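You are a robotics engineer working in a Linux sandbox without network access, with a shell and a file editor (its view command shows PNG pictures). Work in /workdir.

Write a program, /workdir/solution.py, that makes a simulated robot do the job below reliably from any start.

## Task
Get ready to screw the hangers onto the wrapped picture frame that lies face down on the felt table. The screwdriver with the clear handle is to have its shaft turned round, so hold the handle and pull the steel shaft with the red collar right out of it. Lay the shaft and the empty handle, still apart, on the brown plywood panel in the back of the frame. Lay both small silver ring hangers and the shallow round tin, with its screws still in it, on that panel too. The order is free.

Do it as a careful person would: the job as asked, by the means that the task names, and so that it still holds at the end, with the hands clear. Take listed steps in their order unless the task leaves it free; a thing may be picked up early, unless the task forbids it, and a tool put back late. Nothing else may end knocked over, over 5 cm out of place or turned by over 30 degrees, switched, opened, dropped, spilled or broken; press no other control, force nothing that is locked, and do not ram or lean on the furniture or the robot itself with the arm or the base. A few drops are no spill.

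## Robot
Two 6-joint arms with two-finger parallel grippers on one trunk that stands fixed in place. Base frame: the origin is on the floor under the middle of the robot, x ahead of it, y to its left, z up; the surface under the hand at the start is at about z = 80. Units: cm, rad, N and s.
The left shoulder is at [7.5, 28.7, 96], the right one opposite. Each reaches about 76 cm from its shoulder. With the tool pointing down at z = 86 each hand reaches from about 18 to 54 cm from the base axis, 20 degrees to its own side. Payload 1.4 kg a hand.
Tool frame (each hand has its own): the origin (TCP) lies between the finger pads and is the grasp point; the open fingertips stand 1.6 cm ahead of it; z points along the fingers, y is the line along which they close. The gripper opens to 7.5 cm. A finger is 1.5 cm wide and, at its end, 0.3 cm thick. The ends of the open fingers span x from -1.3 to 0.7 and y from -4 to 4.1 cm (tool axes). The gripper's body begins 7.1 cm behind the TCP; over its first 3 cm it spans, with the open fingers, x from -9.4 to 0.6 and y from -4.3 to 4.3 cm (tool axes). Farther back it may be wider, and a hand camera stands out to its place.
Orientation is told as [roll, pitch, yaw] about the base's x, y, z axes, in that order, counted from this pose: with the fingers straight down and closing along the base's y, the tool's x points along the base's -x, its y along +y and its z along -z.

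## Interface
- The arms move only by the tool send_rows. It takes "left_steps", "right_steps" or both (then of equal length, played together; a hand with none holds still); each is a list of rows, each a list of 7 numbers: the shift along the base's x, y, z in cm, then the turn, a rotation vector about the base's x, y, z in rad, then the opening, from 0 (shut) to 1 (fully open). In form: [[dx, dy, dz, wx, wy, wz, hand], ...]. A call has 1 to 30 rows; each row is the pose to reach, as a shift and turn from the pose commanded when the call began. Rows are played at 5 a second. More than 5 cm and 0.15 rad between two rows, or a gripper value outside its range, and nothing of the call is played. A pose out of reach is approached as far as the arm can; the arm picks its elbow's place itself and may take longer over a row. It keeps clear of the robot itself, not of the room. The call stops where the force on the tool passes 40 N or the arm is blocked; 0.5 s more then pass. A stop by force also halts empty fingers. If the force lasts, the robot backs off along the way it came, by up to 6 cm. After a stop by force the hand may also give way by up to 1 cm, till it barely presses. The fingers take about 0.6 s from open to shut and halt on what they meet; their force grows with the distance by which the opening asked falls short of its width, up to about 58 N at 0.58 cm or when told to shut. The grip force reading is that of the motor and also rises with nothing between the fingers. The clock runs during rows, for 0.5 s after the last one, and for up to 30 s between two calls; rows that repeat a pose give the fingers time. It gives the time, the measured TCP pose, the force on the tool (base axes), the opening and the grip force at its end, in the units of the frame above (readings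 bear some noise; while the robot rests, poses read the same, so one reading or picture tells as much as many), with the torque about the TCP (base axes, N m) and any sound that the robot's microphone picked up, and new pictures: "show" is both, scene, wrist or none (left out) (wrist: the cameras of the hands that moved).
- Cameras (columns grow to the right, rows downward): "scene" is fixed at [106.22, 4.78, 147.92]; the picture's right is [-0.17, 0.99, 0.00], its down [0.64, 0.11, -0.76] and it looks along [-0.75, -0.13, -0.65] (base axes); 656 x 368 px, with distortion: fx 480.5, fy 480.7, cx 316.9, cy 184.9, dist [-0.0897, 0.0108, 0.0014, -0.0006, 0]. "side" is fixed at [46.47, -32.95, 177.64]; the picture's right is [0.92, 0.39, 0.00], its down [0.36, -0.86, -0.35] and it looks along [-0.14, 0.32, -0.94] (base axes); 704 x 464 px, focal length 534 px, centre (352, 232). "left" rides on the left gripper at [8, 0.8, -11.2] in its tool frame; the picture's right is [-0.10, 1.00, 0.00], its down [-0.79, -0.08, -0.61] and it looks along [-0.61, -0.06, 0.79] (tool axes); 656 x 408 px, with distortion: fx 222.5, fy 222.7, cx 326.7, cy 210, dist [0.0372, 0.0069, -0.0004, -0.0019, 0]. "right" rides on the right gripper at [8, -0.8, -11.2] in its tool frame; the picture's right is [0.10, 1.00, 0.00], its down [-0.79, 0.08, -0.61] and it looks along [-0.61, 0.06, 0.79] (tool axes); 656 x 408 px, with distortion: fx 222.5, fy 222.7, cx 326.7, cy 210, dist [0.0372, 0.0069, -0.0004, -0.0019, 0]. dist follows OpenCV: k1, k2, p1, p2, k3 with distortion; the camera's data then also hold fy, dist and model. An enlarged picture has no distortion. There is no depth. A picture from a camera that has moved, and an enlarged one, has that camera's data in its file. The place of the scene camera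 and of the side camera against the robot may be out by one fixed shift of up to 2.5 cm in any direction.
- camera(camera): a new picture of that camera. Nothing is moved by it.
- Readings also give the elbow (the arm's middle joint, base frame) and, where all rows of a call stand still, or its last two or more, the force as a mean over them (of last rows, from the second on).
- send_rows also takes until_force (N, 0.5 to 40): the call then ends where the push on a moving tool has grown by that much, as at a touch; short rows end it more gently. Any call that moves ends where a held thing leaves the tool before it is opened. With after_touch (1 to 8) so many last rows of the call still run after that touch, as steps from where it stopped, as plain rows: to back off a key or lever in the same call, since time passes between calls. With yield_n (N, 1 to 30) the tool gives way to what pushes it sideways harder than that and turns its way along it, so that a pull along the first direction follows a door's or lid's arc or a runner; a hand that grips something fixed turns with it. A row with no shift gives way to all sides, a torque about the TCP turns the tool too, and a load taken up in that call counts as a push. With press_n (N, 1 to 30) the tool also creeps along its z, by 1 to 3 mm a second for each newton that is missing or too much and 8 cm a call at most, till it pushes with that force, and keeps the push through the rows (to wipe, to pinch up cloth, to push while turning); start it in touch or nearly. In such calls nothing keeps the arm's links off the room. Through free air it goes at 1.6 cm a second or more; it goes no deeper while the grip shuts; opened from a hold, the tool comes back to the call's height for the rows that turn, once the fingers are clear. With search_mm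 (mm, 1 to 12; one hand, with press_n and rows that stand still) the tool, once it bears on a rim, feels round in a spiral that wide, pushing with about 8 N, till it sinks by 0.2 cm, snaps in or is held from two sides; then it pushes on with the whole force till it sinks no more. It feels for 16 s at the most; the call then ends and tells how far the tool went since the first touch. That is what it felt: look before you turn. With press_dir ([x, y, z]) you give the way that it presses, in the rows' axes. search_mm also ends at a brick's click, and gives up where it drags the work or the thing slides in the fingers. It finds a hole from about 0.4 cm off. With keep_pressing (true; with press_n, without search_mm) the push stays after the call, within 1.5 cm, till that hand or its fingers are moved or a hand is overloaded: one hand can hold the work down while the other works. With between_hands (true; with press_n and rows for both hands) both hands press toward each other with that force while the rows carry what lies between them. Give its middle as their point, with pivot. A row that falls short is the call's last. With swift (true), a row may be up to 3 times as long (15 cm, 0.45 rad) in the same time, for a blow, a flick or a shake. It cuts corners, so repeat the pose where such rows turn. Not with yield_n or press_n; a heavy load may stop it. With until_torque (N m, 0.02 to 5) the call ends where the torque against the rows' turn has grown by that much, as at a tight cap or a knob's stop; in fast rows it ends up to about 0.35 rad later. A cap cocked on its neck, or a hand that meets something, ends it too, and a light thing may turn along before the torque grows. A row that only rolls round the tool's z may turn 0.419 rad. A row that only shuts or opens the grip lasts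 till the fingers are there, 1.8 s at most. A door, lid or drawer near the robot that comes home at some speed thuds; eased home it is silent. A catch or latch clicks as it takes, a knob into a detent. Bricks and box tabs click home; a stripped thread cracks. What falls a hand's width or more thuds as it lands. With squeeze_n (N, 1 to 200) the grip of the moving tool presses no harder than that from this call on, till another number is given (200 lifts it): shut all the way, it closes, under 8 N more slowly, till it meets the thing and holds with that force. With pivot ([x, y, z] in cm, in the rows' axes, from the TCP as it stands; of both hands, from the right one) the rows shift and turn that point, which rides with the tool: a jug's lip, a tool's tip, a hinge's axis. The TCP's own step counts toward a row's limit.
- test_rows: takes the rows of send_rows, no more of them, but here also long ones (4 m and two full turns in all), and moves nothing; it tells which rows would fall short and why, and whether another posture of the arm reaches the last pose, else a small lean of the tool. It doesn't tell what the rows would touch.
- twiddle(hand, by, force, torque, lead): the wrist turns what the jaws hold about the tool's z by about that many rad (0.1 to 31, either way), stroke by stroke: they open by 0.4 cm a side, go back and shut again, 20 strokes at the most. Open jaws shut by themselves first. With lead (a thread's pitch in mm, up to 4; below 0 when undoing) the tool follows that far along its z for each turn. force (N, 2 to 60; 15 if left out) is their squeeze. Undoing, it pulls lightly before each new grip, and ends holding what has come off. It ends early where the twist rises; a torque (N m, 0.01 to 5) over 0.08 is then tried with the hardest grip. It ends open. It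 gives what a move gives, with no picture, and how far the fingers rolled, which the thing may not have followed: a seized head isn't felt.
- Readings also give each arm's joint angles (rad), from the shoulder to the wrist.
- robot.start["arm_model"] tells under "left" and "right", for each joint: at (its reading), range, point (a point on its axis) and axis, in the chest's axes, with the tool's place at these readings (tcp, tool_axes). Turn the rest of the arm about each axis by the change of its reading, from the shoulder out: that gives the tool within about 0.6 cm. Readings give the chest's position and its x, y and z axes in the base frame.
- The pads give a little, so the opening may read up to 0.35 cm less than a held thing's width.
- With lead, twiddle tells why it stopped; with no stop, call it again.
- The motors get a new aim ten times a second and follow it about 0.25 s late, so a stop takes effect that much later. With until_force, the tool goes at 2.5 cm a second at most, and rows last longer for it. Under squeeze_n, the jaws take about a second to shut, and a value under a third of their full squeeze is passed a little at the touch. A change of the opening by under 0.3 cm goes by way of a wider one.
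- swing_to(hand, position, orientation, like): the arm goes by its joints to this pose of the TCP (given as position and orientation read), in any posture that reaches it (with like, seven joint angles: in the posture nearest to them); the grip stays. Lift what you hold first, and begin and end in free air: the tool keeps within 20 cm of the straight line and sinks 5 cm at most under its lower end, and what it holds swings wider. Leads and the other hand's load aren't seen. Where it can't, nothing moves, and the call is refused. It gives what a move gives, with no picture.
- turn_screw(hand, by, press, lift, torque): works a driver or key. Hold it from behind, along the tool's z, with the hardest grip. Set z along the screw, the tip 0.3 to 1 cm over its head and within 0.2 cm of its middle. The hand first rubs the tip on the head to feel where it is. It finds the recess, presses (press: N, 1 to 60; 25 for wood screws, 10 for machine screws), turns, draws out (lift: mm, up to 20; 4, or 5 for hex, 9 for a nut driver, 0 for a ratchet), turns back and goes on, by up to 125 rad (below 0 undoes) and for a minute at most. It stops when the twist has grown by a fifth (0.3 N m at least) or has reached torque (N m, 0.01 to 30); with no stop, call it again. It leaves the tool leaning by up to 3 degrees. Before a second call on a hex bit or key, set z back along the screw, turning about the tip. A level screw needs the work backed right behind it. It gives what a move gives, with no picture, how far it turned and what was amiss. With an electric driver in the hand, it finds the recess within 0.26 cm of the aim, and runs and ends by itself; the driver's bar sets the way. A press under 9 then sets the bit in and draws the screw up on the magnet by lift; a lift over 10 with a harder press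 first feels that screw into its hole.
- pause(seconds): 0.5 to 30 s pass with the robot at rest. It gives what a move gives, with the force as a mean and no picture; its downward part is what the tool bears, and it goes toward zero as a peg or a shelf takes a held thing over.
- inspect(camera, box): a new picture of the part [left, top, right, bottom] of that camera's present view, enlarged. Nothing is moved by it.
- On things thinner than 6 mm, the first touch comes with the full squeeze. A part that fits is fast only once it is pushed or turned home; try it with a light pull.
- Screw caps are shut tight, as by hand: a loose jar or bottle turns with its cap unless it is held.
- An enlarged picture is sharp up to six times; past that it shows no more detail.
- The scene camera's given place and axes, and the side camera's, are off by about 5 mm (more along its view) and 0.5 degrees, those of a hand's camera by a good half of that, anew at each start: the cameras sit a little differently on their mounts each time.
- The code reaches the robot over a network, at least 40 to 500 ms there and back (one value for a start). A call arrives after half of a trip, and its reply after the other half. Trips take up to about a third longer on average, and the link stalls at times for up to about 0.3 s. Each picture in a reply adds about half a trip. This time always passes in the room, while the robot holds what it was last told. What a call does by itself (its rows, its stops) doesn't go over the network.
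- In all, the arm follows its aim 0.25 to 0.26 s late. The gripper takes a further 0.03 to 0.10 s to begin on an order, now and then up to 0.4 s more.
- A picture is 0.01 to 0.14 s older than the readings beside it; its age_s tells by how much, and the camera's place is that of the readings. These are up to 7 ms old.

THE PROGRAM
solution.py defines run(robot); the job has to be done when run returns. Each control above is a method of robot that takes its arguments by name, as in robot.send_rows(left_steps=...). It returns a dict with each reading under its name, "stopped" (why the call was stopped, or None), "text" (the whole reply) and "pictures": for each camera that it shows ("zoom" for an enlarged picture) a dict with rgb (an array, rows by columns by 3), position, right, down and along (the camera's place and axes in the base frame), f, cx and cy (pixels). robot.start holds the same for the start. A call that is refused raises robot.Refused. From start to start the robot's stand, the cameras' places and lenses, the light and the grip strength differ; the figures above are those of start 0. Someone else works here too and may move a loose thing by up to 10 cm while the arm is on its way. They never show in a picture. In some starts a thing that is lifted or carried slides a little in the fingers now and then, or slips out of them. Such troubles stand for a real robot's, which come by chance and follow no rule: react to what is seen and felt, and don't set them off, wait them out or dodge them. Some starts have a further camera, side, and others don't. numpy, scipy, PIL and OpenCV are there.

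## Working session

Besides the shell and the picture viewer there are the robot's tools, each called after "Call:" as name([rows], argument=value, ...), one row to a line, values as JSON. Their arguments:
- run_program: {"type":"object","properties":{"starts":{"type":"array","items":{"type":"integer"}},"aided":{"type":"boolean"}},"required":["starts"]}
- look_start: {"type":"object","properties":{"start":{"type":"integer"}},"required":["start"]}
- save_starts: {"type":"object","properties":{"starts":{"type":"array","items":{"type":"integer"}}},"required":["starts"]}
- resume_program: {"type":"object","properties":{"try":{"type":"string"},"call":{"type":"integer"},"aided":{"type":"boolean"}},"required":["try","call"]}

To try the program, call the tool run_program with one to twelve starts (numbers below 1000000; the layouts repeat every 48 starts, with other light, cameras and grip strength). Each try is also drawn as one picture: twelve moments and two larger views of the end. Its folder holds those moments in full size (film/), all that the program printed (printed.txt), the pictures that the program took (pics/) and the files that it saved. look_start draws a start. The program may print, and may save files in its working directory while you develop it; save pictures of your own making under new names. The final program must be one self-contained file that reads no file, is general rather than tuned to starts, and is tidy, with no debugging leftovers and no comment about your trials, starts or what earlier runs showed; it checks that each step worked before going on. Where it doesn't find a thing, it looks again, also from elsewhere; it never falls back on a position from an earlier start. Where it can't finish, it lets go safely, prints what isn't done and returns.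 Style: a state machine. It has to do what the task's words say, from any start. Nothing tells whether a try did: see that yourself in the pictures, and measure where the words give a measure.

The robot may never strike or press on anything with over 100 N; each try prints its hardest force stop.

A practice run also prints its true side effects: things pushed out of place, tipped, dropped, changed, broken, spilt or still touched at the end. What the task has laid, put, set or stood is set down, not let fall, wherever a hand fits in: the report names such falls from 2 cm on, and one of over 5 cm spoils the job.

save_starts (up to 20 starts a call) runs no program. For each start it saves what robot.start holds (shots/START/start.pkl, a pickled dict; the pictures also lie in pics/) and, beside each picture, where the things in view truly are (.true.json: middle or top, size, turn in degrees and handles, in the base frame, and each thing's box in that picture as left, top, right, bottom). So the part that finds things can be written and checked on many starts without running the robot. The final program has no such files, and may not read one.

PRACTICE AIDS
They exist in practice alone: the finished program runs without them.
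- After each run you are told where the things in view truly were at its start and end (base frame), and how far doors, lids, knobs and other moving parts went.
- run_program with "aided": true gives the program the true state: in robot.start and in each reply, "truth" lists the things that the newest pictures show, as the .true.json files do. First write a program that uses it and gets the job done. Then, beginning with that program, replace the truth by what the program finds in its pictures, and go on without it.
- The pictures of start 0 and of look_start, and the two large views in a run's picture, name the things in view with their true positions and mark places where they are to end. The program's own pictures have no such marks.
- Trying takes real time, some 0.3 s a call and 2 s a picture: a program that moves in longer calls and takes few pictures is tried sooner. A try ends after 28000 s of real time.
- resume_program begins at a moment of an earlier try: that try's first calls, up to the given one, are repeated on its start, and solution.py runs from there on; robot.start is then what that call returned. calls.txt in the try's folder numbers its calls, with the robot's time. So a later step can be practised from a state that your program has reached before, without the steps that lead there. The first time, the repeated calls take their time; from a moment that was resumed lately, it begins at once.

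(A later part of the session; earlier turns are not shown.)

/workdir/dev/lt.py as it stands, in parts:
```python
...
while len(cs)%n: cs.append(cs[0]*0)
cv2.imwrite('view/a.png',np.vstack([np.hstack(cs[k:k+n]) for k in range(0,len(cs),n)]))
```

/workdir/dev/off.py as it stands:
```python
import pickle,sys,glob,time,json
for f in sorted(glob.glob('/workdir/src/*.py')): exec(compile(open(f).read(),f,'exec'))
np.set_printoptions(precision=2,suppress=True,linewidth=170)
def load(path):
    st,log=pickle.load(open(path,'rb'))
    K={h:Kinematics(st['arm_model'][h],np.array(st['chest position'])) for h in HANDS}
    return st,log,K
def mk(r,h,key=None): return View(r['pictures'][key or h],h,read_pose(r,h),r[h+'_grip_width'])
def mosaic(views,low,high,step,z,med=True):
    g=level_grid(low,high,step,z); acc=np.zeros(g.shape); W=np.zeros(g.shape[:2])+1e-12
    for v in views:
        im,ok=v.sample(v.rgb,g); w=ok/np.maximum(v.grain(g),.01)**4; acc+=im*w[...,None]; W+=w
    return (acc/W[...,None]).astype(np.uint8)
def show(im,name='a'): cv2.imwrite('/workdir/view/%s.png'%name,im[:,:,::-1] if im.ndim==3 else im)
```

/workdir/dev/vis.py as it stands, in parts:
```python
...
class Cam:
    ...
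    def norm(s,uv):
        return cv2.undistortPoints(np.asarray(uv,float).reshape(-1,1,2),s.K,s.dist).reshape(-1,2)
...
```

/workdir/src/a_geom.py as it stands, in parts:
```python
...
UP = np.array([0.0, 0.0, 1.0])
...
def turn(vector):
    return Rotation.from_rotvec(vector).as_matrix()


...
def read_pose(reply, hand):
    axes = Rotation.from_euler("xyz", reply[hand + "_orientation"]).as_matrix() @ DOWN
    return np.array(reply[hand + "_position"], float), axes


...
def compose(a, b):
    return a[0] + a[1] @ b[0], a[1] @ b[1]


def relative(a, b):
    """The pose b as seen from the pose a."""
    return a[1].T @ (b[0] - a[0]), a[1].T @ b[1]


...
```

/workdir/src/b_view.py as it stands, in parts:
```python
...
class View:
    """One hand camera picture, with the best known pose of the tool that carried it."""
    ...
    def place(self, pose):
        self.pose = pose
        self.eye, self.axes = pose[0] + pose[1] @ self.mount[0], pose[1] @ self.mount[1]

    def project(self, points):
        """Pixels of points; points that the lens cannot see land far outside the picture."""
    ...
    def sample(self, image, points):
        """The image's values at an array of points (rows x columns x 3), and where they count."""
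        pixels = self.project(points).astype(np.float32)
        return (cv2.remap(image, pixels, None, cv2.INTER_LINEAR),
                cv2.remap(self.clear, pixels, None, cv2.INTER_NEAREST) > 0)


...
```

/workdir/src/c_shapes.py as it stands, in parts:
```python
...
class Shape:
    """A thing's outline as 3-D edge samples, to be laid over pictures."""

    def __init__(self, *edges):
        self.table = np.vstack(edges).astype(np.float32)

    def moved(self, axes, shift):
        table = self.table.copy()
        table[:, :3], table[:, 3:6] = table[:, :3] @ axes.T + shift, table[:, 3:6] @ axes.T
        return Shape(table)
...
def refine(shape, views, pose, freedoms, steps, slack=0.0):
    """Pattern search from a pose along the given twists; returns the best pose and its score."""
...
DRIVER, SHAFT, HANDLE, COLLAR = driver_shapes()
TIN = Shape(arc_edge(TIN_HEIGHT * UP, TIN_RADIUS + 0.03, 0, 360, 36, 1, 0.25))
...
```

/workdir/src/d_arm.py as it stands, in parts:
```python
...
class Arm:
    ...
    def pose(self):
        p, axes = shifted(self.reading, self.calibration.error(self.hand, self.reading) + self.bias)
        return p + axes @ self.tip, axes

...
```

```bash
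cd /workdir; sed -n '/FIND_PANEL/,$p' runs/006_start1/trace.txt | grep -v 'camera' | cut -c1-170
```

```text
FIND_PANEL None right [37.98  1.57 95.15]
    panel [51.   21.75 82.1 ] y-1
FIND_THINGS None right [37.98  1.57 95.15]
    SEE screwdriver True 0.96@[58.39 -6.7  81.15] y89 0.67@[58.01 -6.89 81.15] y-83 0.44@[ 68.82 -31.32  81.15] y-132
    SEE tin True 0.92@[ 48.25 -23.    80.  ] y0 0.49@[ 69.81 -34.19  80.  ] y0 0.36@[ 66.69 -35.31  80.  ] y0
    SEE first hanger True 0.99@[44.93 -8.83 80.  ] y0 0.98@[52.04 -6.96 80.  ] y0 0.53@[52.28 -6.96 80.  ] y178
    SEE second hanger True 0.99@[44.93 -8.83 80.  ] y0 0.98@[52.04 -6.96 80.  ] y0 0.53@[52.28 -6.96 80.  ] y178
  #25 r t 51.8 n 10 [39.71, 15.4, 90.95] F [-2.1, -3.2, -0.7] w 7.49 0.0 
  #27 inspect right
    tip [ 0.72 -0.07  1.6 ] [ 0.72 -0.08  1.52]
CHOOSE None right [40.82 14.98 89.11]
APPROACH screwdriver right [40.82 14.98 89.11]
  #28 r t 56.8 n 20 [58.01, -12.62, 86.72] F [1.3, 0.9, 1.1] w 4.2 0.1 
    SEE screwdriver True 0.85@[58.45 -5.92 81.15] y91 0.73@[58.45 -7.19 81.15] y90
GRASP screwdriver right [ 58.67 -13.1   84.85]
  #30 r t 58.8 n 3 [57.82, -12.14, 84.1] F [-1.3, -0.6, 0.6] w 4.2 0.1 
  #31 r t 59.8 n 2 [57.86, -12.18, 84.29] F [15.1, 3.4, -0.3] w 4.2 0.1 
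    settle [-0.15 -0.05 -0.66]
  #32 r t 61.4 n 5 [58.03, -12.04, 82.23] F [6.1, 0.2, 1.7] w 4.19 0.5 
    SEE screwdriver False 0.64@[58.36 -5.86 81.15] y92 0.28@[57.86 -7.65 81.15] y95
BACK_OFF screwdriver right [ 58.77 -12.79  80.3 ]
  #34 r t 63.2 n 3 [58.03, -12.04, 82.22] F [5.1, 0.6, 1.6] w 4.21 0.3 
  #35 r t 64.8 n 5 [57.95, -12.06, 86.98] F [-5.9, -1.6, -1.5] w 4.21 0.1 
SEEK screwdriver right [ 58.73 -12.79  85.05]
  #36 r t 68.4 n 15 [55.03, -7.5, 92.33] F [8.8, 2.2, 2.5] w 4.21 0.1 
    SEE screwdriver True 0.97@[58.37 -6.81 81.15] y90 0.66@[58.12 -6.74 81.15] y-84 0.44@[49.51  4.6  83.75] y2
CHOOSE screwdriver right [55.78 -8.44 90.63]
APPROACH screwdriver right [55.78 -8.44 90.63]
  #38 r t 73.1 n 15 [57.75, -12.75, 86.3] F [-1.3, 0.4, -0.4] w 4.21 0.0 
    SEE screwdriver True 0.84@[58.4  -5.64 81.15] y90 0.72@[58.43 -7.4  81.15] y90
CHOOSE screwdriver right [ 58.4  -13.22  84.4 ]
APPROACH screwdriver right [ 58.4  -13.22  84.4 ]
  #40 r t 75.2 n 4 [57.78, -11.75, 85.99] F [5.9, 0.0, 1.0] w 4.21 0.1 
    SEE screwdriver True 0.84@[58.4  -5.64 81.15] y90 0.29@[57.79 -6.14 81.15] y95
GRASP screwdriver right [ 58.52 -12.5   84.05]
  #42 r t 76.9 n 2 [57.7, -11.55, 84.77] F [7.2, 0.9, 0.3] w 4.21 0.2 
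  #43 r t 77.8 n 2 [57.66, -11.63, 84.84] F [-1.7, -0.2, -0.6] w 4.21 0.0 
    settle [-0.11 -0.04 -0.17]
  #44 r t 79.4 n 5 [57.92, -11.62, 82.31] F [-1.6, -0.3, 1.5] w 4.21 0.1 
    SEE screwdriver False 0.65@[58.31 -4.56 81.15] y91 0.62@[58.37 -5.8  81.15] y91
BACK_OFF screwdriver right [ 58.68 -12.32  80.43]
  #46 r t 81.2 n 3 [57.88, -11.54, 82.29] F [0.9, 0.9, 1.6] w 4.21 0.0 
  #47 r t 82.8 n 5 [57.82, -11.61, 86.72] F [-1.4, -0.8, -1.4] w 4.21 0.1 
SEEK screwdriver right [ 58.61 -12.28  84.83]
  #48 r t 87.2 n 19 [55.02, -7.04, 93.37] F [-5.8, -4.1, -2.8] w 4.21 0.2 
    SEE screwdriver True 0.93@[58.55 -6.95 81.15] y90 0.66@[58.18 -6.96 81.15] y-85 0.49@[58.38 -6.26 81.15] y13
CHOOSE screwdriver right [55.97 -7.99 91.82]
APPROACH screwdriver right [55.97 -7.99 91.82]
  #50 r t 92.5 n 19 [58.09, -12.97, 86.5] F [1.0, 0.2, 0.5] w 4.21 0.0 
    SEE screwdriver True 0.83@[58.44 -6.07 81.15] y91 0.80@[58.42 -6.33 81.15] y90
GRASP screwdriver right [ 58.75 -13.45  84.63]
  #52 r t 94.6 n 3 [57.9, -12.37, 84.98] F [-8.0, -0.7, 0.0] w 4.21 0.0 
    settle [-0.09 -0.07  0.03]
  #53 r t 96.3 n 6 [58.05, -12.24, 82.17] F [-2.8, 0.1, 2.7] w 4.21 0.1 
    SEE screwdriver False 0.65@[58.38 -6.01 81.15] y91 0.25@[57.64 -7.7  81.15] y96
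BACK_OFF screwdriver right [ 58.82 -12.99  80.31]
  #55 r t 98.0 n 3 [58.05, -12.24, 82.17] F [-1.8, -0.8, 2.8] w 4.21 0.7 
  #56 r t 99.6 n 5 [57.86, -12.3, 86.16] F [-2.6, -0.6, -0.6] w 4.21 0.0 
SEEK screwdriver right [ 58.64 -13.04  84.3 ]
  #57 r t 103.2 n 15 [55.06, -7.5, 93.16] F [-5.8, -3.9, -2.1] w 4.21 0.1 
    SEE screwdriver True 0.97@[58.37 -6.76 81.15] y90 0.65@[58.12 -6.82 81.15] y-84 0.42@[58.37 -6.76 81.15] y11
CHOOSE screwdriver right [55.84 -8.39 91.49]
APPROACH screwdriver right [55.84 -8.39 91.49]
  #59 r t 107.8 n 15 [57.8, -12.64, 86.29] F [2.8, 0.3, 1.3] w 4.21 0.1 
    SEE screwdriver True 0.84@[58.43 -5.65 81.15] y90 0.83@[58.46 -6.17 81.15] y89
CHOOSE screwdriver right [ 58.44 -13.08  84.39]
APPROACH screwdriver right [ 58.44 -13.08  84.39]
  #61 r t 110.0 n 4 [57.77, -11.84, 86.2] F [-4.1, -0.8, -1.3] w 4.21 0.1 
    SEE screwdriver True 0.82@[58.4  -5.65 81.15] y90 0.29@[57.82 -6.15 81.15] y95
GRASP screwdriver right [ 58.53 -12.58  84.31]
  #63 r t 111.8 n 3 [57.55, -11.68, 84.51] F [8.1, 0.9, 0.9] w 4.21 0.1 
  #64 r t 112.7 n 2 [57.8, -11.67, 84.76] F [1.0, 0.1, 0.8] w 4.21 0.1 
    settle [ 0.08 -0.08 -0.2 ]
  #65 r t 114.3 n 5 [57.86, -11.5, 82.46] F [-0.2, -0.2, 2.8] w 4.21 0.0 
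    SEE screwdriver True 0.69@[58.31 -4.6  81.15] y91 0.65@[58.34 -5.33 81.15] y91
  #67 r t 115.8 n 2 [57.77, -10.77, 82.18] F [-7.1, -2.0, 0.4] w 4.21 0.1 
    settle [-0.02 -0.14  0.08]
  #68 r t 117.7 n 5 [57.73, -10.76, 82.15] F [-6.6, -1.4, 0.7] w 2.16 53.5 
LIFT screwdriver right [ 58.49 -11.41  80.27]
  #69 r t 119.1 n 4 [57.74, -10.75, 83.88] F [-9.9, -3.7, -2.3] w 2.16 53.0 
PRESENT screwdriver right [ 58.43 -11.39  81.98]
  #71 r t 125.8 n 30 [43.22, 9.43, 85.41] F [3.5, 1.5, -1.6] w 2.16 53.0 
  #72 r t 128.6 n 11 [38.49, 16.42, 86.73] F [0.4, -1.1, -0.7] w 2.16 52.4 
REACH_FOR_SHAFT screwdriver right [39.71 17.14 85.15]
  #73 l t 132.4 n 16 [45.97, 25.74, 94.35] F [-4.1, 1.4, -1.0] w 7.51 0.0 
  #75 inspect left
    tip [-0.16 -0.08  1.77] [-0.04 -0.18  1.76]
  #77 l t 135.5 n 11 [47.95, 22.46, 89.82] F [0.4, 0.5, 1.0] w 3.2 0.1 
    FIT 0.65 [-1.74 -0.56 -0.46] deg [  1.25 -10.52   6.  ]
  #79 l t 137.2 n 5 [45.65, 20.48, 87.77] F [3.4, 0.9, -1.0] w 3.2 0.1 
  #80 l t 138.8 n 5 [46.52, 18.66, 85.72] F [-3.1, 0.8, 0.9] w 3.2 0.0 
    settle [-0.03 -0.01  0.04]
  #81 l t 140.5 n 5 [46.65, 18.73, 85.66] F [-1.9, 0.2, 0.6] w 0.48 54.0 
PULL screwdriver right [39.71 17.14 85.15]
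  #82 l t 141.7 n 3 [47.67, 18.44, 85.91] F [-7.6, -2.3, -0.9] w 0.48 53.9 
  #82 r t 141.7 n 3 [39.22, 16.31, 86.8] F [3.7, 2.6, -2.6] w 2.14 52.4 
  #83 l t 142.8 n 3 [48.51, 18.0, 86.12] F [-11.3, -2.8, 1.3] w 0.48 54.3 
  #83 r t 142.8 n 3 [39.8, 15.95, 86.91] F [8.8, 5.2, -2.6] w 2.14 52.5 
  #84 l t 144.0 n 3 [53.13, 20.2, 87.01] F [-2.8, -0.8, 0.7] w 0.48 53.9  !!heard: pop
  #84 r t 144.0 n 3 [37.36, 16.48, 86.72] F [3.4, 3.9, -2.5] w 2.13 51.7  !!heard: pop
  #85 l t 145.2 n 3 [55.77, 20.81, 87.57] F [-8.8, -2.2, 0.7] w 0.48 53.4 
  #85 r t 145.2 n 3 [36.7, 16.02, 86.38] F [3.3, 3.4, -2.6] w 2.13 52.3 
CHOOSE screwdriver right [37.96 16.74 84.85]
CARRY shaft left [56.93 18.67 86.75]
    berth shaft 15 (array([58.15, 27.57, 82.2 ]), -3) 0.1s
  #87 l t 150.2 n 21 [56.82, 28.86, 84.9] F [-7.5, -0.4, -0.7] w 0.48 54.4 
SET_DOWN shaft left [57.97 27.95 83.52]
  #89 l t 151.2 n 2 [57.13, 28.53, 84.82] F [-4.4, 0.4, -0.6] w 0.48 54.4 
    settle [0.14 0.04 0.06]
  #90 l t 152.8 n 5 [56.95, 28.39, 83.62] F [-1.5, 0.7, 2.8] w 0.48 54.2 
  #91 l t 154.6 n 5 [57.01, 28.2, 83.61] F [-1.9, 0.2, 3.7] w 1.17 0.0 
  #92 l t 156.2 n 4 [57.01, 28.1, 83.62] F [-0.6, 0.9, 2.6] w 2.13 0.0 
  #93 l t 157.8 n 5 [57.02, 28.14, 87.54] F [-1.3, -0.2, -0.2] w 2.13 0.0 
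    SEE shaft True 0.90@[55.42 27.83 82.88] y-7 0.77@[56.19 27.73 82.88] y-7
  #95 l t 163.3 n 22 [20.49, 30.06, 102.96] F [1.0, -1.2, -1.2] w 2.13 0.1 
CHOOSE shaft left [ 21.65  30.22 101.78]
CARRY handle right [37.96 16.74 84.85]
    berth handle 32 (array([46.58, 15.11, 82.43]), 48) 0.2s
  #96 r t 169.1 n 25 [45.17, 15.73, 86.24] F [-5.4, -7.1, -1.3] w 2.16 51.8 
SET_DOWN handle right [46.46 15.26 84.34]
  #98 r t 170.2 n 2 [45.3, 15.35, 85.13] F [5.2, 6.4, 0.1] w 2.16 51.3 
  #99 r t 171.3 n 2 [45.1, 15.66, 85.11] F [-6.6, -7.5, -1.2] w 2.16 51.7 
    settle [-0.2   0.06 -0.42]
  #100 r t 172.7 n 4 [45.51, 15.7, 84.63] F [5.2, 6.6, 0.7] w 2.16 52.1 
  #101 r t 175.0 n 5 [45.45, 15.68, 84.41] F [2.0, 2.4, -0.4] w 2.84 0.0 
  #102 r t 176.4 n 4 [45.41, 15.7, 84.38] F [-3.4, -3.4, -1.7] w 3.81 0.1 
  #103 r t 178.0 n 5 [45.57, 15.66, 89.3] F [-4.6, -5.5, -0.3] w 3.81 0.0 
    SEE handle True 0.74@[50.78 19.71 83.27] y46 0.60@[52.3  21.08 83.27] y45
CHOOSE handle right [46.9  15.25 87.41]
APPROACH tin right [46.9  15.25 87.41]
    berth tin 32 (array([42.89, 17.45, 82.45]), 37) 0.1s
  #105 r t 184.1 n 25 [48.37, -25.97, 85.75] F [-1.4, 1.4, 2.0] w 1.81 0.1 
    SEE tin True 0.92@[ 48.28 -23.    80.  ] y0 0.24@[ 48.98 -23.99  80.  ] y0
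GRASP tin right [ 48.81 -26.71  84.12]
  #107 r t 186.0 n 3 [48.61, -26.31, 83.66] F [-0.2, 0.3, 1.8] w 1.81 0.1 
    settle [-0.   -0.07 -0.2 ]
  #108 r t 187.3 n 4 [48.63, -26.19, 82.1] F [0.0, -1.6, 4.5] w 1.81 0.1 
    SEE tin True 0.84@[ 48.4 -23.   80. ] y0 0.24@[ 47.82 -23.65  80.  ] y0
    settle [-0.05 -0.1   0.15]
  #110 r t 189.6 n 5 [48.94, -26.11, 82.16] F [-2.0, -0.3, 4.4] w 0.22 54.1 
LIFT tin right [ 49.46 -27.    80.56]
  #111 r t 191.0 n 4 [48.4, -26.08, 83.13] F [0.3, 0.2, -2.7] w 0.17 54.2 
CARRY tin right [ 48.83 -26.94  81.53]
    berth tin 32 (array([42.89, 17.45, 82.59]), 37) 0.1s
  #113 r t 197.8 n 30 [43.92, 0.5, 85.83] F [-4.1, -2.8, 1.0] w 0.17 53.9 
  #114 r t 202.3 n 20 [41.47, 17.81, 85.7] F [4.7, 5.5, 0.7] w 0.17 53.8 
SET_DOWN tin right [42.84 17.32 83.84]
    settle [-0.04 -0.14  0.04]
  #116 r t 204.0 n 5 [41.84, 18.49, 85.29] F [0.1, 0.8, 2.5] w 0.18 54.4 
  #117 r t 205.8 n 5 [41.66, 18.21, 84.57] F [0.3, 0.2, 1.4] w 0.95 0.1 
  #118 r t 207.4 n 4 [41.7, 18.17, 84.56] F [0.0, -0.4, 1.6] w 1.8 0.0 
  #119 r t 209.0 n 5 [41.66, 18.03, 89.43] F [-7.8, -10.9, -2.1] w 1.8 0.1 
    SEE tin True 0.74@[41.17 21.75 82.1 ] y23 0.24@[40.61 22.27 82.1 ] y23
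CHOOSE tin right [43.05 17.63 87.56]
APPROACH first hanger right [43.05 17.63 87.56]
    berth first hanger 32 (array([40.56, 14.51, 82.25]), 67) 0.0s
  #121 r t 213.9 n 17 [45.2, -7.92, 85.77] F [0.1, 1.9, 0.8] w 3.21 0.0 
    SEE first hanger True 1.00@[44.93 -8.8  80.  ] y-1 0.34@[43.29 -7.29 80.  ] y-32
GRASP first hanger right [46.04 -8.63 84.22]
  #123 r t 215.9 n 4 [45.35, -8.01, 83.83] F [-0.2, 1.6, 2.5] w 3.21 0.0 
    settle [-0.03  0.1   0.19]
  #124 r t 217.5 n 5 [45.29, -8.15, 81.66] F [-0.4, -0.2, 2.0] w 3.21 0.0 
    SEE first hanger True 0.94@[45.02 -8.86 80.  ] y0 0.37@[44.14 -8.81 80.  ] y4
    settle [-0.16 -0.04 -0.04]
  #126 r t 220.6 n 5 [45.42, -8.22, 81.6] F [0.3, 1.2, 2.2] w 1.44 16.9 
LIFT first hanger right [46.29 -8.97 80.06]
  #127 r t 222.0 n 4 [45.35, -8.28, 83.36] F [-1.0, -0.6, -2.1] w 1.44 16.1 
CARRY first hanger right [46.24 -9.19 81.84]
    berth first hanger 32 (array([40.56, 14.51, 82.21]), 67) 0.0s
  #129 r t 228.6 n 29 [39.39, 15.0, 85.66] F [-2.0, -1.7, 0.2] w 1.44 16.2 
SET_DOWN first hanger right [40.61 14.68 83.71]
    settle [0.05 0.16 0.3 ]
  #131 r t 230.5 n 6 [39.29, 15.08, 84.24] F [5.2, 3.3, 3.9] w 1.44 16.2 
  #132 r t 232.8 n 5 [39.4, 15.06, 84.24] F [-0.2, -2.0, 1.9] w 2.11 0.1 
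  #133 r t 234.3 n 4 [39.47, 15.08, 84.25] F [-0.8, -0.9, 1.9] w 3.12 0.1 
  #134 r t 235.9 n 5 [39.29, 14.81, 88.29] F [5.5, 4.8, -1.1] w 3.12 0.1 
    SEE first hanger True 0.98@[40.08 13.85 82.1 ] y65 0.37@[40.54 14.58 82.1 ] y50
CHOOSE first hanger right [40.52 14.5  86.35]
APPROACH second hanger right [40.52 14.5  86.35]
    berth second hanger 32 (array([36.85, 16.11, 82.25]), 71) 0.0s
  #136 r t 240.3 n 16 [52.16, -6.06, 85.79] F [-2.7, -0.9, 1.0] w 3.17 0.0 
    SEE second hanger True 1.00@[52.04 -6.9  80.  ] y-3 0.39@[52.9  -7.21 80.  ] y-39
GRASP second hanger right [53.03 -6.76 84.22]
  #138 r t 242.2 n 4 [52.17, -6.21, 83.22] F [-0.5, -0.6, 1.7] w 3.17 0.1 
  #139 r t 243.2 n 2 [52.3, -6.44, 83.21] F [-4.3, -3.0, 0.4] w 3.17 0.1 
    settle [-0.19 -0.23 -0.44]
  #140 r t 244.6 n 4 [52.38, -6.13, 81.75] F [1.4, -0.1, 1.9] w 3.17 0.1 
    SEE second hanger True 0.95@[52.04 -6.96 80.  ] y-0 0.45@[52.9  -7.24 80.  ] y-42
    settle [-0.01 -0.1   0.01]
  #142 r t 247.7 n 5 [52.43, -6.13, 81.66] F [-2.8, -1.4, 1.6] w 1.45 15.8 
LIFT second hanger right [53.39 -7.07 80.08]
  #143 r t 249.1 n 4 [52.37, -6.26, 83.11] F [3.9, 2.5, -2.3] w 1.45 16.7 
CARRY second hanger right [53.25 -7.2  81.53]
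    berth second hanger 32 (array([36.85, 16.11, 82.26]), 71) 0.0s
  #145 r t 255.8 n 30 [36.69, 14.82, 87.07] F [0.3, -0.2, 1.0] w 1.45 16.1 
  #146 r t 257.2 n 4 [35.47, 16.41, 85.48] F [-0.2, -0.6, 1.4] w 1.45 16.2 
SET_DOWN second hanger right [36.73 16.16 83.53]
    settle [-0.12  0.06  0.06]
  #148 r t 259.0 n 5 [35.59, 16.5, 84.29] F [4.0, 4.1, 0.5] w 1.45 16.5 
  #149 r t 261.1 n 5 [35.68, 16.53, 84.28] F [0.6, -0.4, 2.9] w 2.15 0.0 
  #150 r t 262.6 n 4 [35.74, 16.57, 84.28] F [2.8, 2.6, 4.9] w 3.14 0.1 
  #151 r t 264.2 n 5 [35.7, 16.34, 88.4] F [1.1, 0.3, -2.0] w 3.14 0.1 
    SEE second hanger True 0.99@[36.43 15.3  82.1 ] y71 0.31@[35.66 14.63 82.1 ] y15
CHOOSE second hanger right [36.96 16.1  86.45]
REVIEW second hanger right [36.96 16.1  86.45]
  #153 r t 271.6 n 30 [24.27, -35.32, 102.62] F [-1.2, 2.4, -2.7] w 3.14 0.2 
  #154 l t 276.0 n 19 [50.77, 28.93, 92.4] F [-6.0, 0.0, -1.9] w 2.13 0.0 
    SEE shaft True 0.92@[55.3  27.7  82.88] y-7 0.82@[55.7  27.62 82.88] y-7
    SEE handle False 0.47@[51.77 19.44 83.27] y54 0.40@[49.83 19.06 83.27] y52
  #156 l t 279.2 n 10 [42.93, 17.55, 92.22] F [1.0, -0.2, 0.5] w 2.13 0.1 
    SEE handle True 0.61@[51.13 20.68 83.27] y45 0.52@[49.78 21.62 83.27] y57
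    SEE tin True 0.74@[40.99 21.75 82.1 ] y23 0.09@[42.22 21.49 82.1 ] y23
    SEE first hanger True 0.93@[40.14 13.58 82.1 ] y68 0.40@[41.1  14.87 82.1 ] y32
    SEE second hanger True 0.96@[36.43 15.   82.1 ] y71 0.47@[36.82 15.76 82.1 ] y63
FINISH second hanger left [43.76 16.82 90.76]
  #158 l t 283.7 n 16 [20.62, 30.0, 103.03] F [1.0, -1.4, 1.2] w 2.13 0.1 
```

View /workdir/runs/006_start1/film.png

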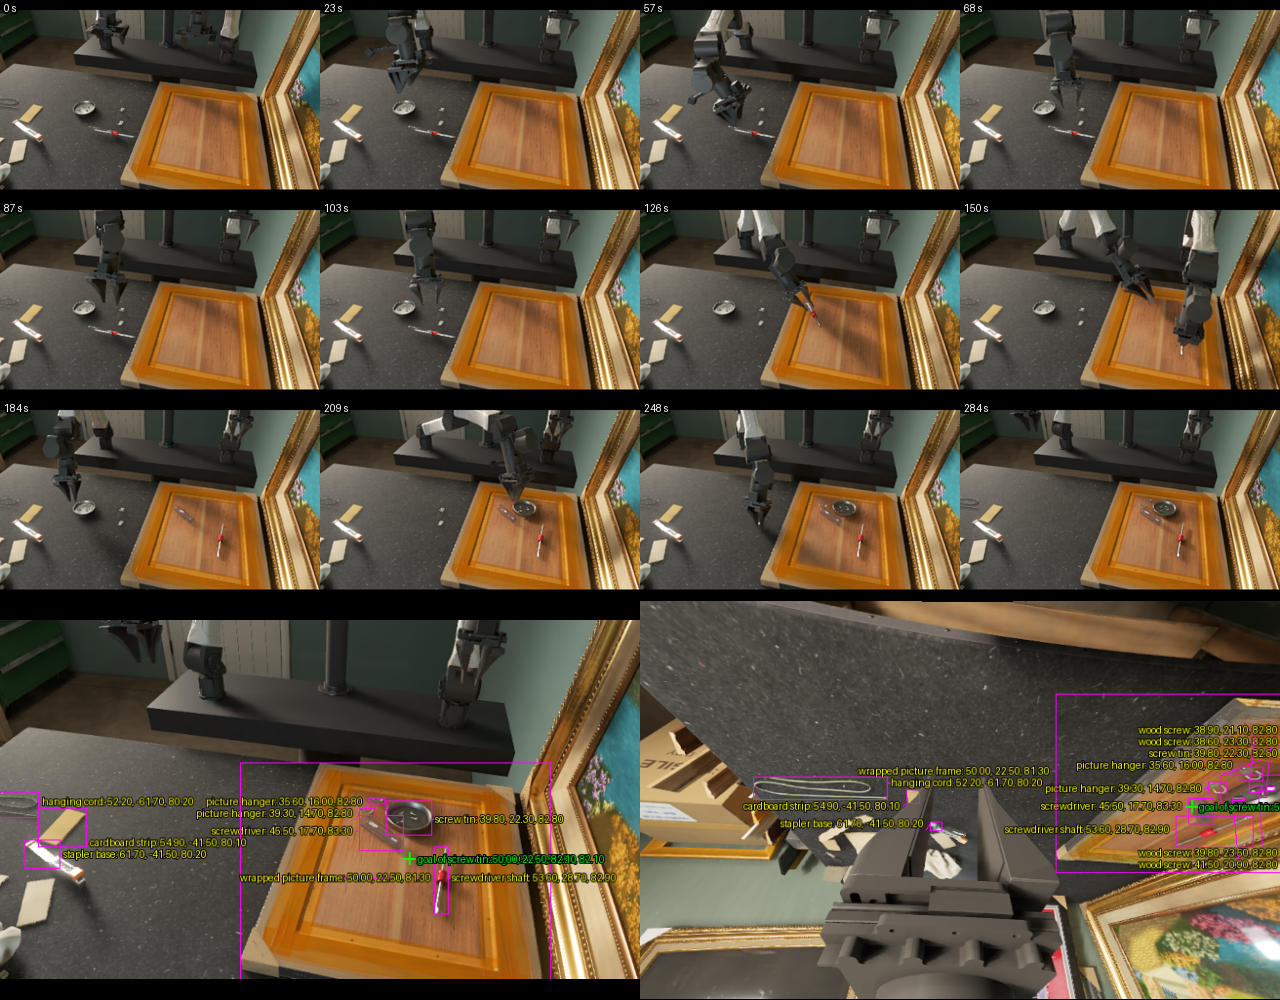

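```bash
cd /workdir; cat > dev/lc.py <<'E'
import sys,pickle,cv2,numpy as np
# lc.py run ncols zoom x0,y0,x1,y1 idx...   crops of logged pictures
run=sys.argv[1]; st,log=pickle.load(open('runs/%s/log.pkl'%run,'rb')); n=int(sys.argv[2]); sc=float(sys.argv[3]); x0,y0,x1,y1=map(int,sys.argv[4].split(',')); cs=[]
for a in sys.argv[5:]:
    P=log[int(a)-1][1]['pictures']; im=P[list(P)[-1]]['rgb'][y0:y1,x0:x1,::-1]
    im=cv2.resize(im,None,fx=sc,fy=sc,interpolation=cv2.INTER_CUBIC if sc>1 else cv2.INTER_AREA)
    cv2.putText(im,a+' '+log[int(a)-1][0],(3,14),0,0.5,(0,255,255),1); cs.append(im)
while len(cs)%n: cs.append(cs[0]*0)
cv2.imwrite('view/a.png',np.vstack([np.hstack(cs[k:k+n]) for k in range(0,len(cs),n)]))
E
python dev/lc.py 006_start1 4 1.2 190,20,490,260 29 33 76 78 86 104 106 109 112 115 120 125 128 135 155 157
```

```text
(no output)
```

View /workdir/view/a.png

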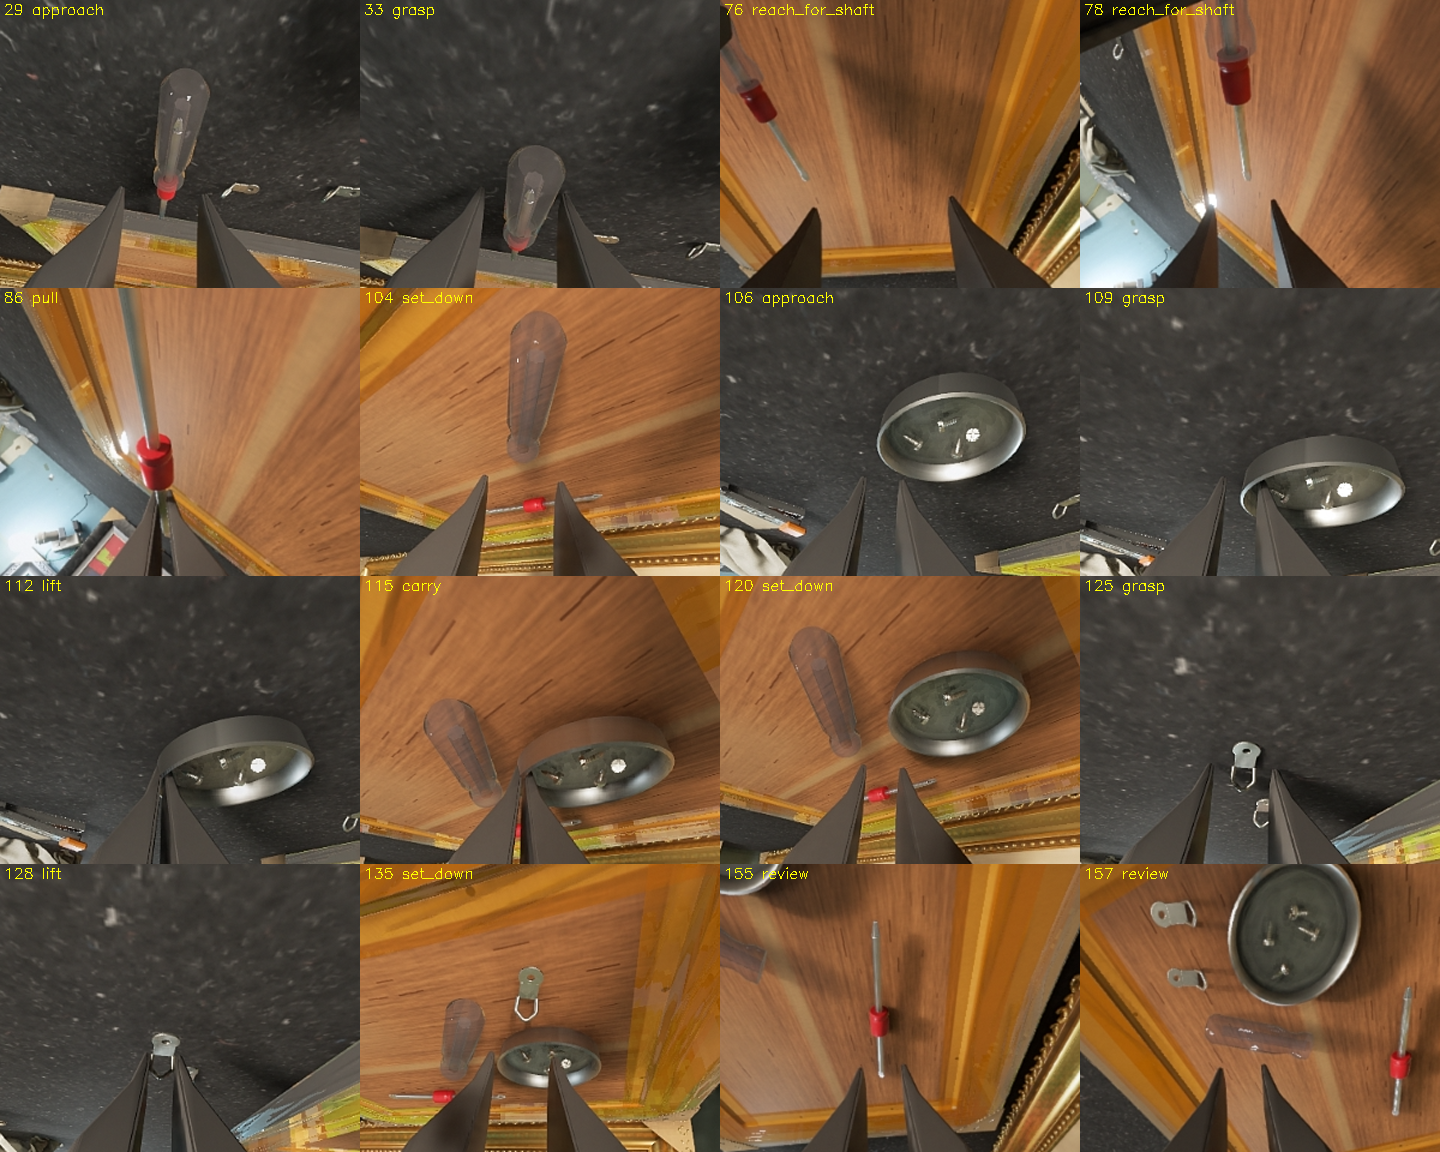

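```bash
cd /workdir; cat >> dev/off.py <<'E'
class Run:
    def __init__(s,name):
        s.st,s.log,s.K=load('/workdir/runs/%s/log.pkl'%name); s.placed,s.panel=pickle.load(open('/workdir/runs/%s/placed.pkl'%name,'rb'))[:2]
    def view(s,i):
        last=s.st
        for t,r in s.log[:i]:
            if 'left_position' in r: last=r
        r=s.log[i-1][1]; h=r['args']['camera']
        v=View(r['pictures'][list(r['pictures'])[-1]],h,read_pose(last,h),last[h+'_grip_width']); v.place(s.placed[i][0]); v.tip=s.placed[i][1]; v.load=s.placed[i][2]
        v.hp=(v.pose[0]+v.pose[1]@v.tip,v.pose[1]); return v
def lay(p,yaw): return np.array(p,float),turn(np.radians(yaw)*UP)
def overlay(v,shape,pose,z=4,half=60,c=None):
    T=shape.table; P=pose[0]+T[:,:3]@pose[1].T; W=T[:,3:6]@pose[1].T
    fl=np.cross(W,P-v.eye); fl*=(T[:,6]/(np.linalg.norm(fl,axis=1)+1e-9))[:,None]
    U=v.project(P+fl*T[:,7:8]); c=U.mean(0).astype(int) if c is None else np.array(c)
    im=cv2.copyMakeBorder(v.rgb,300,300,300,300,0)[300+c[1]-half:300+c[1]+half,300+c[0]-half:300+c[0]+half]
    im=cv2.resize(im,None,fx=z,fy=z,interpolation=cv2.INTER_CUBIC)
    for u in U: cv2.circle(im,tuple(int(a) for a in (u-c+half+.5)*z),1,(0,255,0),-1)
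    return im
E
cat > dev/t11.py <<'E'
exec(open('/workdir/dev/off.py').read())
R=Run('006_start1')
F=list(np.eye(6)[:3])+[np.r_[0,0,0,.25,0,0],np.r_[0,0,0,0,.25,0]]
v=R.view(112); seat=v.load[1]; ims=[]
for i in (109,112,115):
    v=R.view(i); p0=compose(v.hp,seat) if i>109 else lay([48.4,-23,80],0)
    p,s=refine(TIN,[v],p0,F,(0.3,0.2,0.2,0.1,0.1,0.05,0.05,0.03)); print(i,s,p[0]-p0[0],p[1][:,2],p0[1][:,2], 'rel',relative(v.hp,p)[0],relative(v.hp,p)[1][:,2],v.hp[0],v.hp[1][:,1]); ims.append(overlay(v,TIN,p,3,80))
for i,p in ((29,lay([58.4,-6.8,81.15],90)),(37,lay([58.37,-6.81,81.15],90)),(157,lay([51.13,20.68,83.27],45))):
    ims.append(overlay(R.view(i),DRIVER,p,4,60))
show(np.vstack([np.hstack(ims[:3]),np.hstack(ims[3:])]))
E
python dev/t11.py
```

```text
109 0.9682207107543945 [-0.27 -0.18  0.2 ] [ 0.   -0.01  1.  ] [0. 0. 1.] rel [0.11 4.03 0.28] [-0.52 -0.01 -0.85] [ 49.11 -27.09  80.5 ] [-0.26  0.97 -0.  ]
112 0.8128140653649346 [ 0.2  -0.22 -0.55] [-0.01  0.1   1.  ] [ 0.01 -0.01  1.  ] rel [0.12 3.86 1.15] [-0.53  0.11 -0.84] [ 48.83 -26.94  81.53] [-0.26  0.97  0.01]
115 0.789850098723749 [ 0.18 -0.27 -0.48] [-0.06  0.1   0.99] [-0.  0.  1.] rel [0.22 3.81 1.01] [-0.53  0.11 -0.84] [42.84 17.32 83.84] [-0.6   0.8  -0.01]
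```

View /workdir/view/a.png

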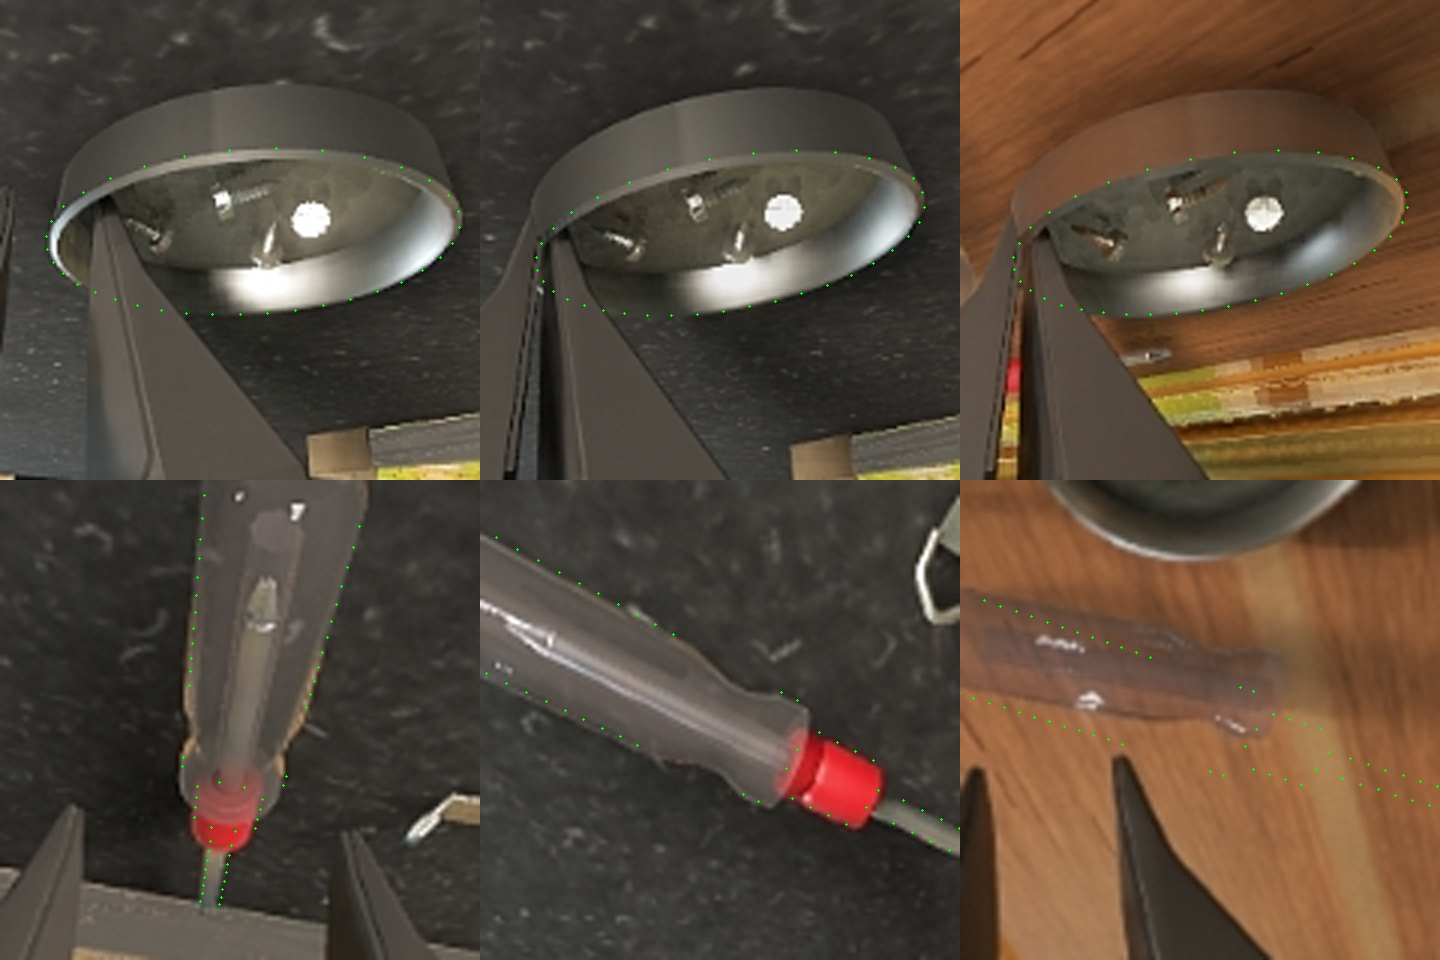

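```bash
cd /workdir; cat > dev/t12.py <<'E'
exec(open('/workdir/dev/off.py').read())
R=Run('006_start1')
rows=[]
for i,p in ((37,lay([58.37,-6.81,81.15],90)),(49,lay([58.55,-6.95,81.15],90))):
    v=R.view(i); x,y=np.meshgrid(np.arange(-11,8,.02),np.arange(-2,2,.02))
    P=p[0]+x[...,None]*p[1][:,0]
    fl=np.cross(p[1][:,0],P-v.eye); fl/=np.linalg.norm(fl,axis=-1,keepdims=True)
    im=cv2.convertScaleAbs(v.sample(v.rgb,P+fl*y[...,None])[0],alpha=1.6)
    for k in range(-11,8): cv2.line(im,((k+11)*50,0),((k+11)*50,12),(0,255,0)); cv2.putText(im,str(k),((k+11)*50+2,22),0,.35,(0,255,0))
    for r in (-1.17,1.17): im[int((r+2)*50),::6]=(0,255,0)
    rows.append(im); print(v.eye-p[0])
v=R.view(157); r,g,b=cv2.split(np.log(cv2.GaussianBlur(v.rgb.astype(np.float32),(0,0),.6)+10))
def nm(a): return np.dstack([np.clip((a-2.3)*80,0,255).astype(np.uint8)]*3)[20:260,190:506]
rows.append(np.hstack([nm(b),nm(b-np.maximum(r-b-.3,0)*.8),nm(b-np.maximum(r-b-.3,0)*1.5),np.zeros((240,2,3),np.uint8)]))
show(np.vstack(rows))
E
python dev/t12.py
```

```text
[-13.27  -6.93  18.09]
[-15.6   -1.36  17.67]
```

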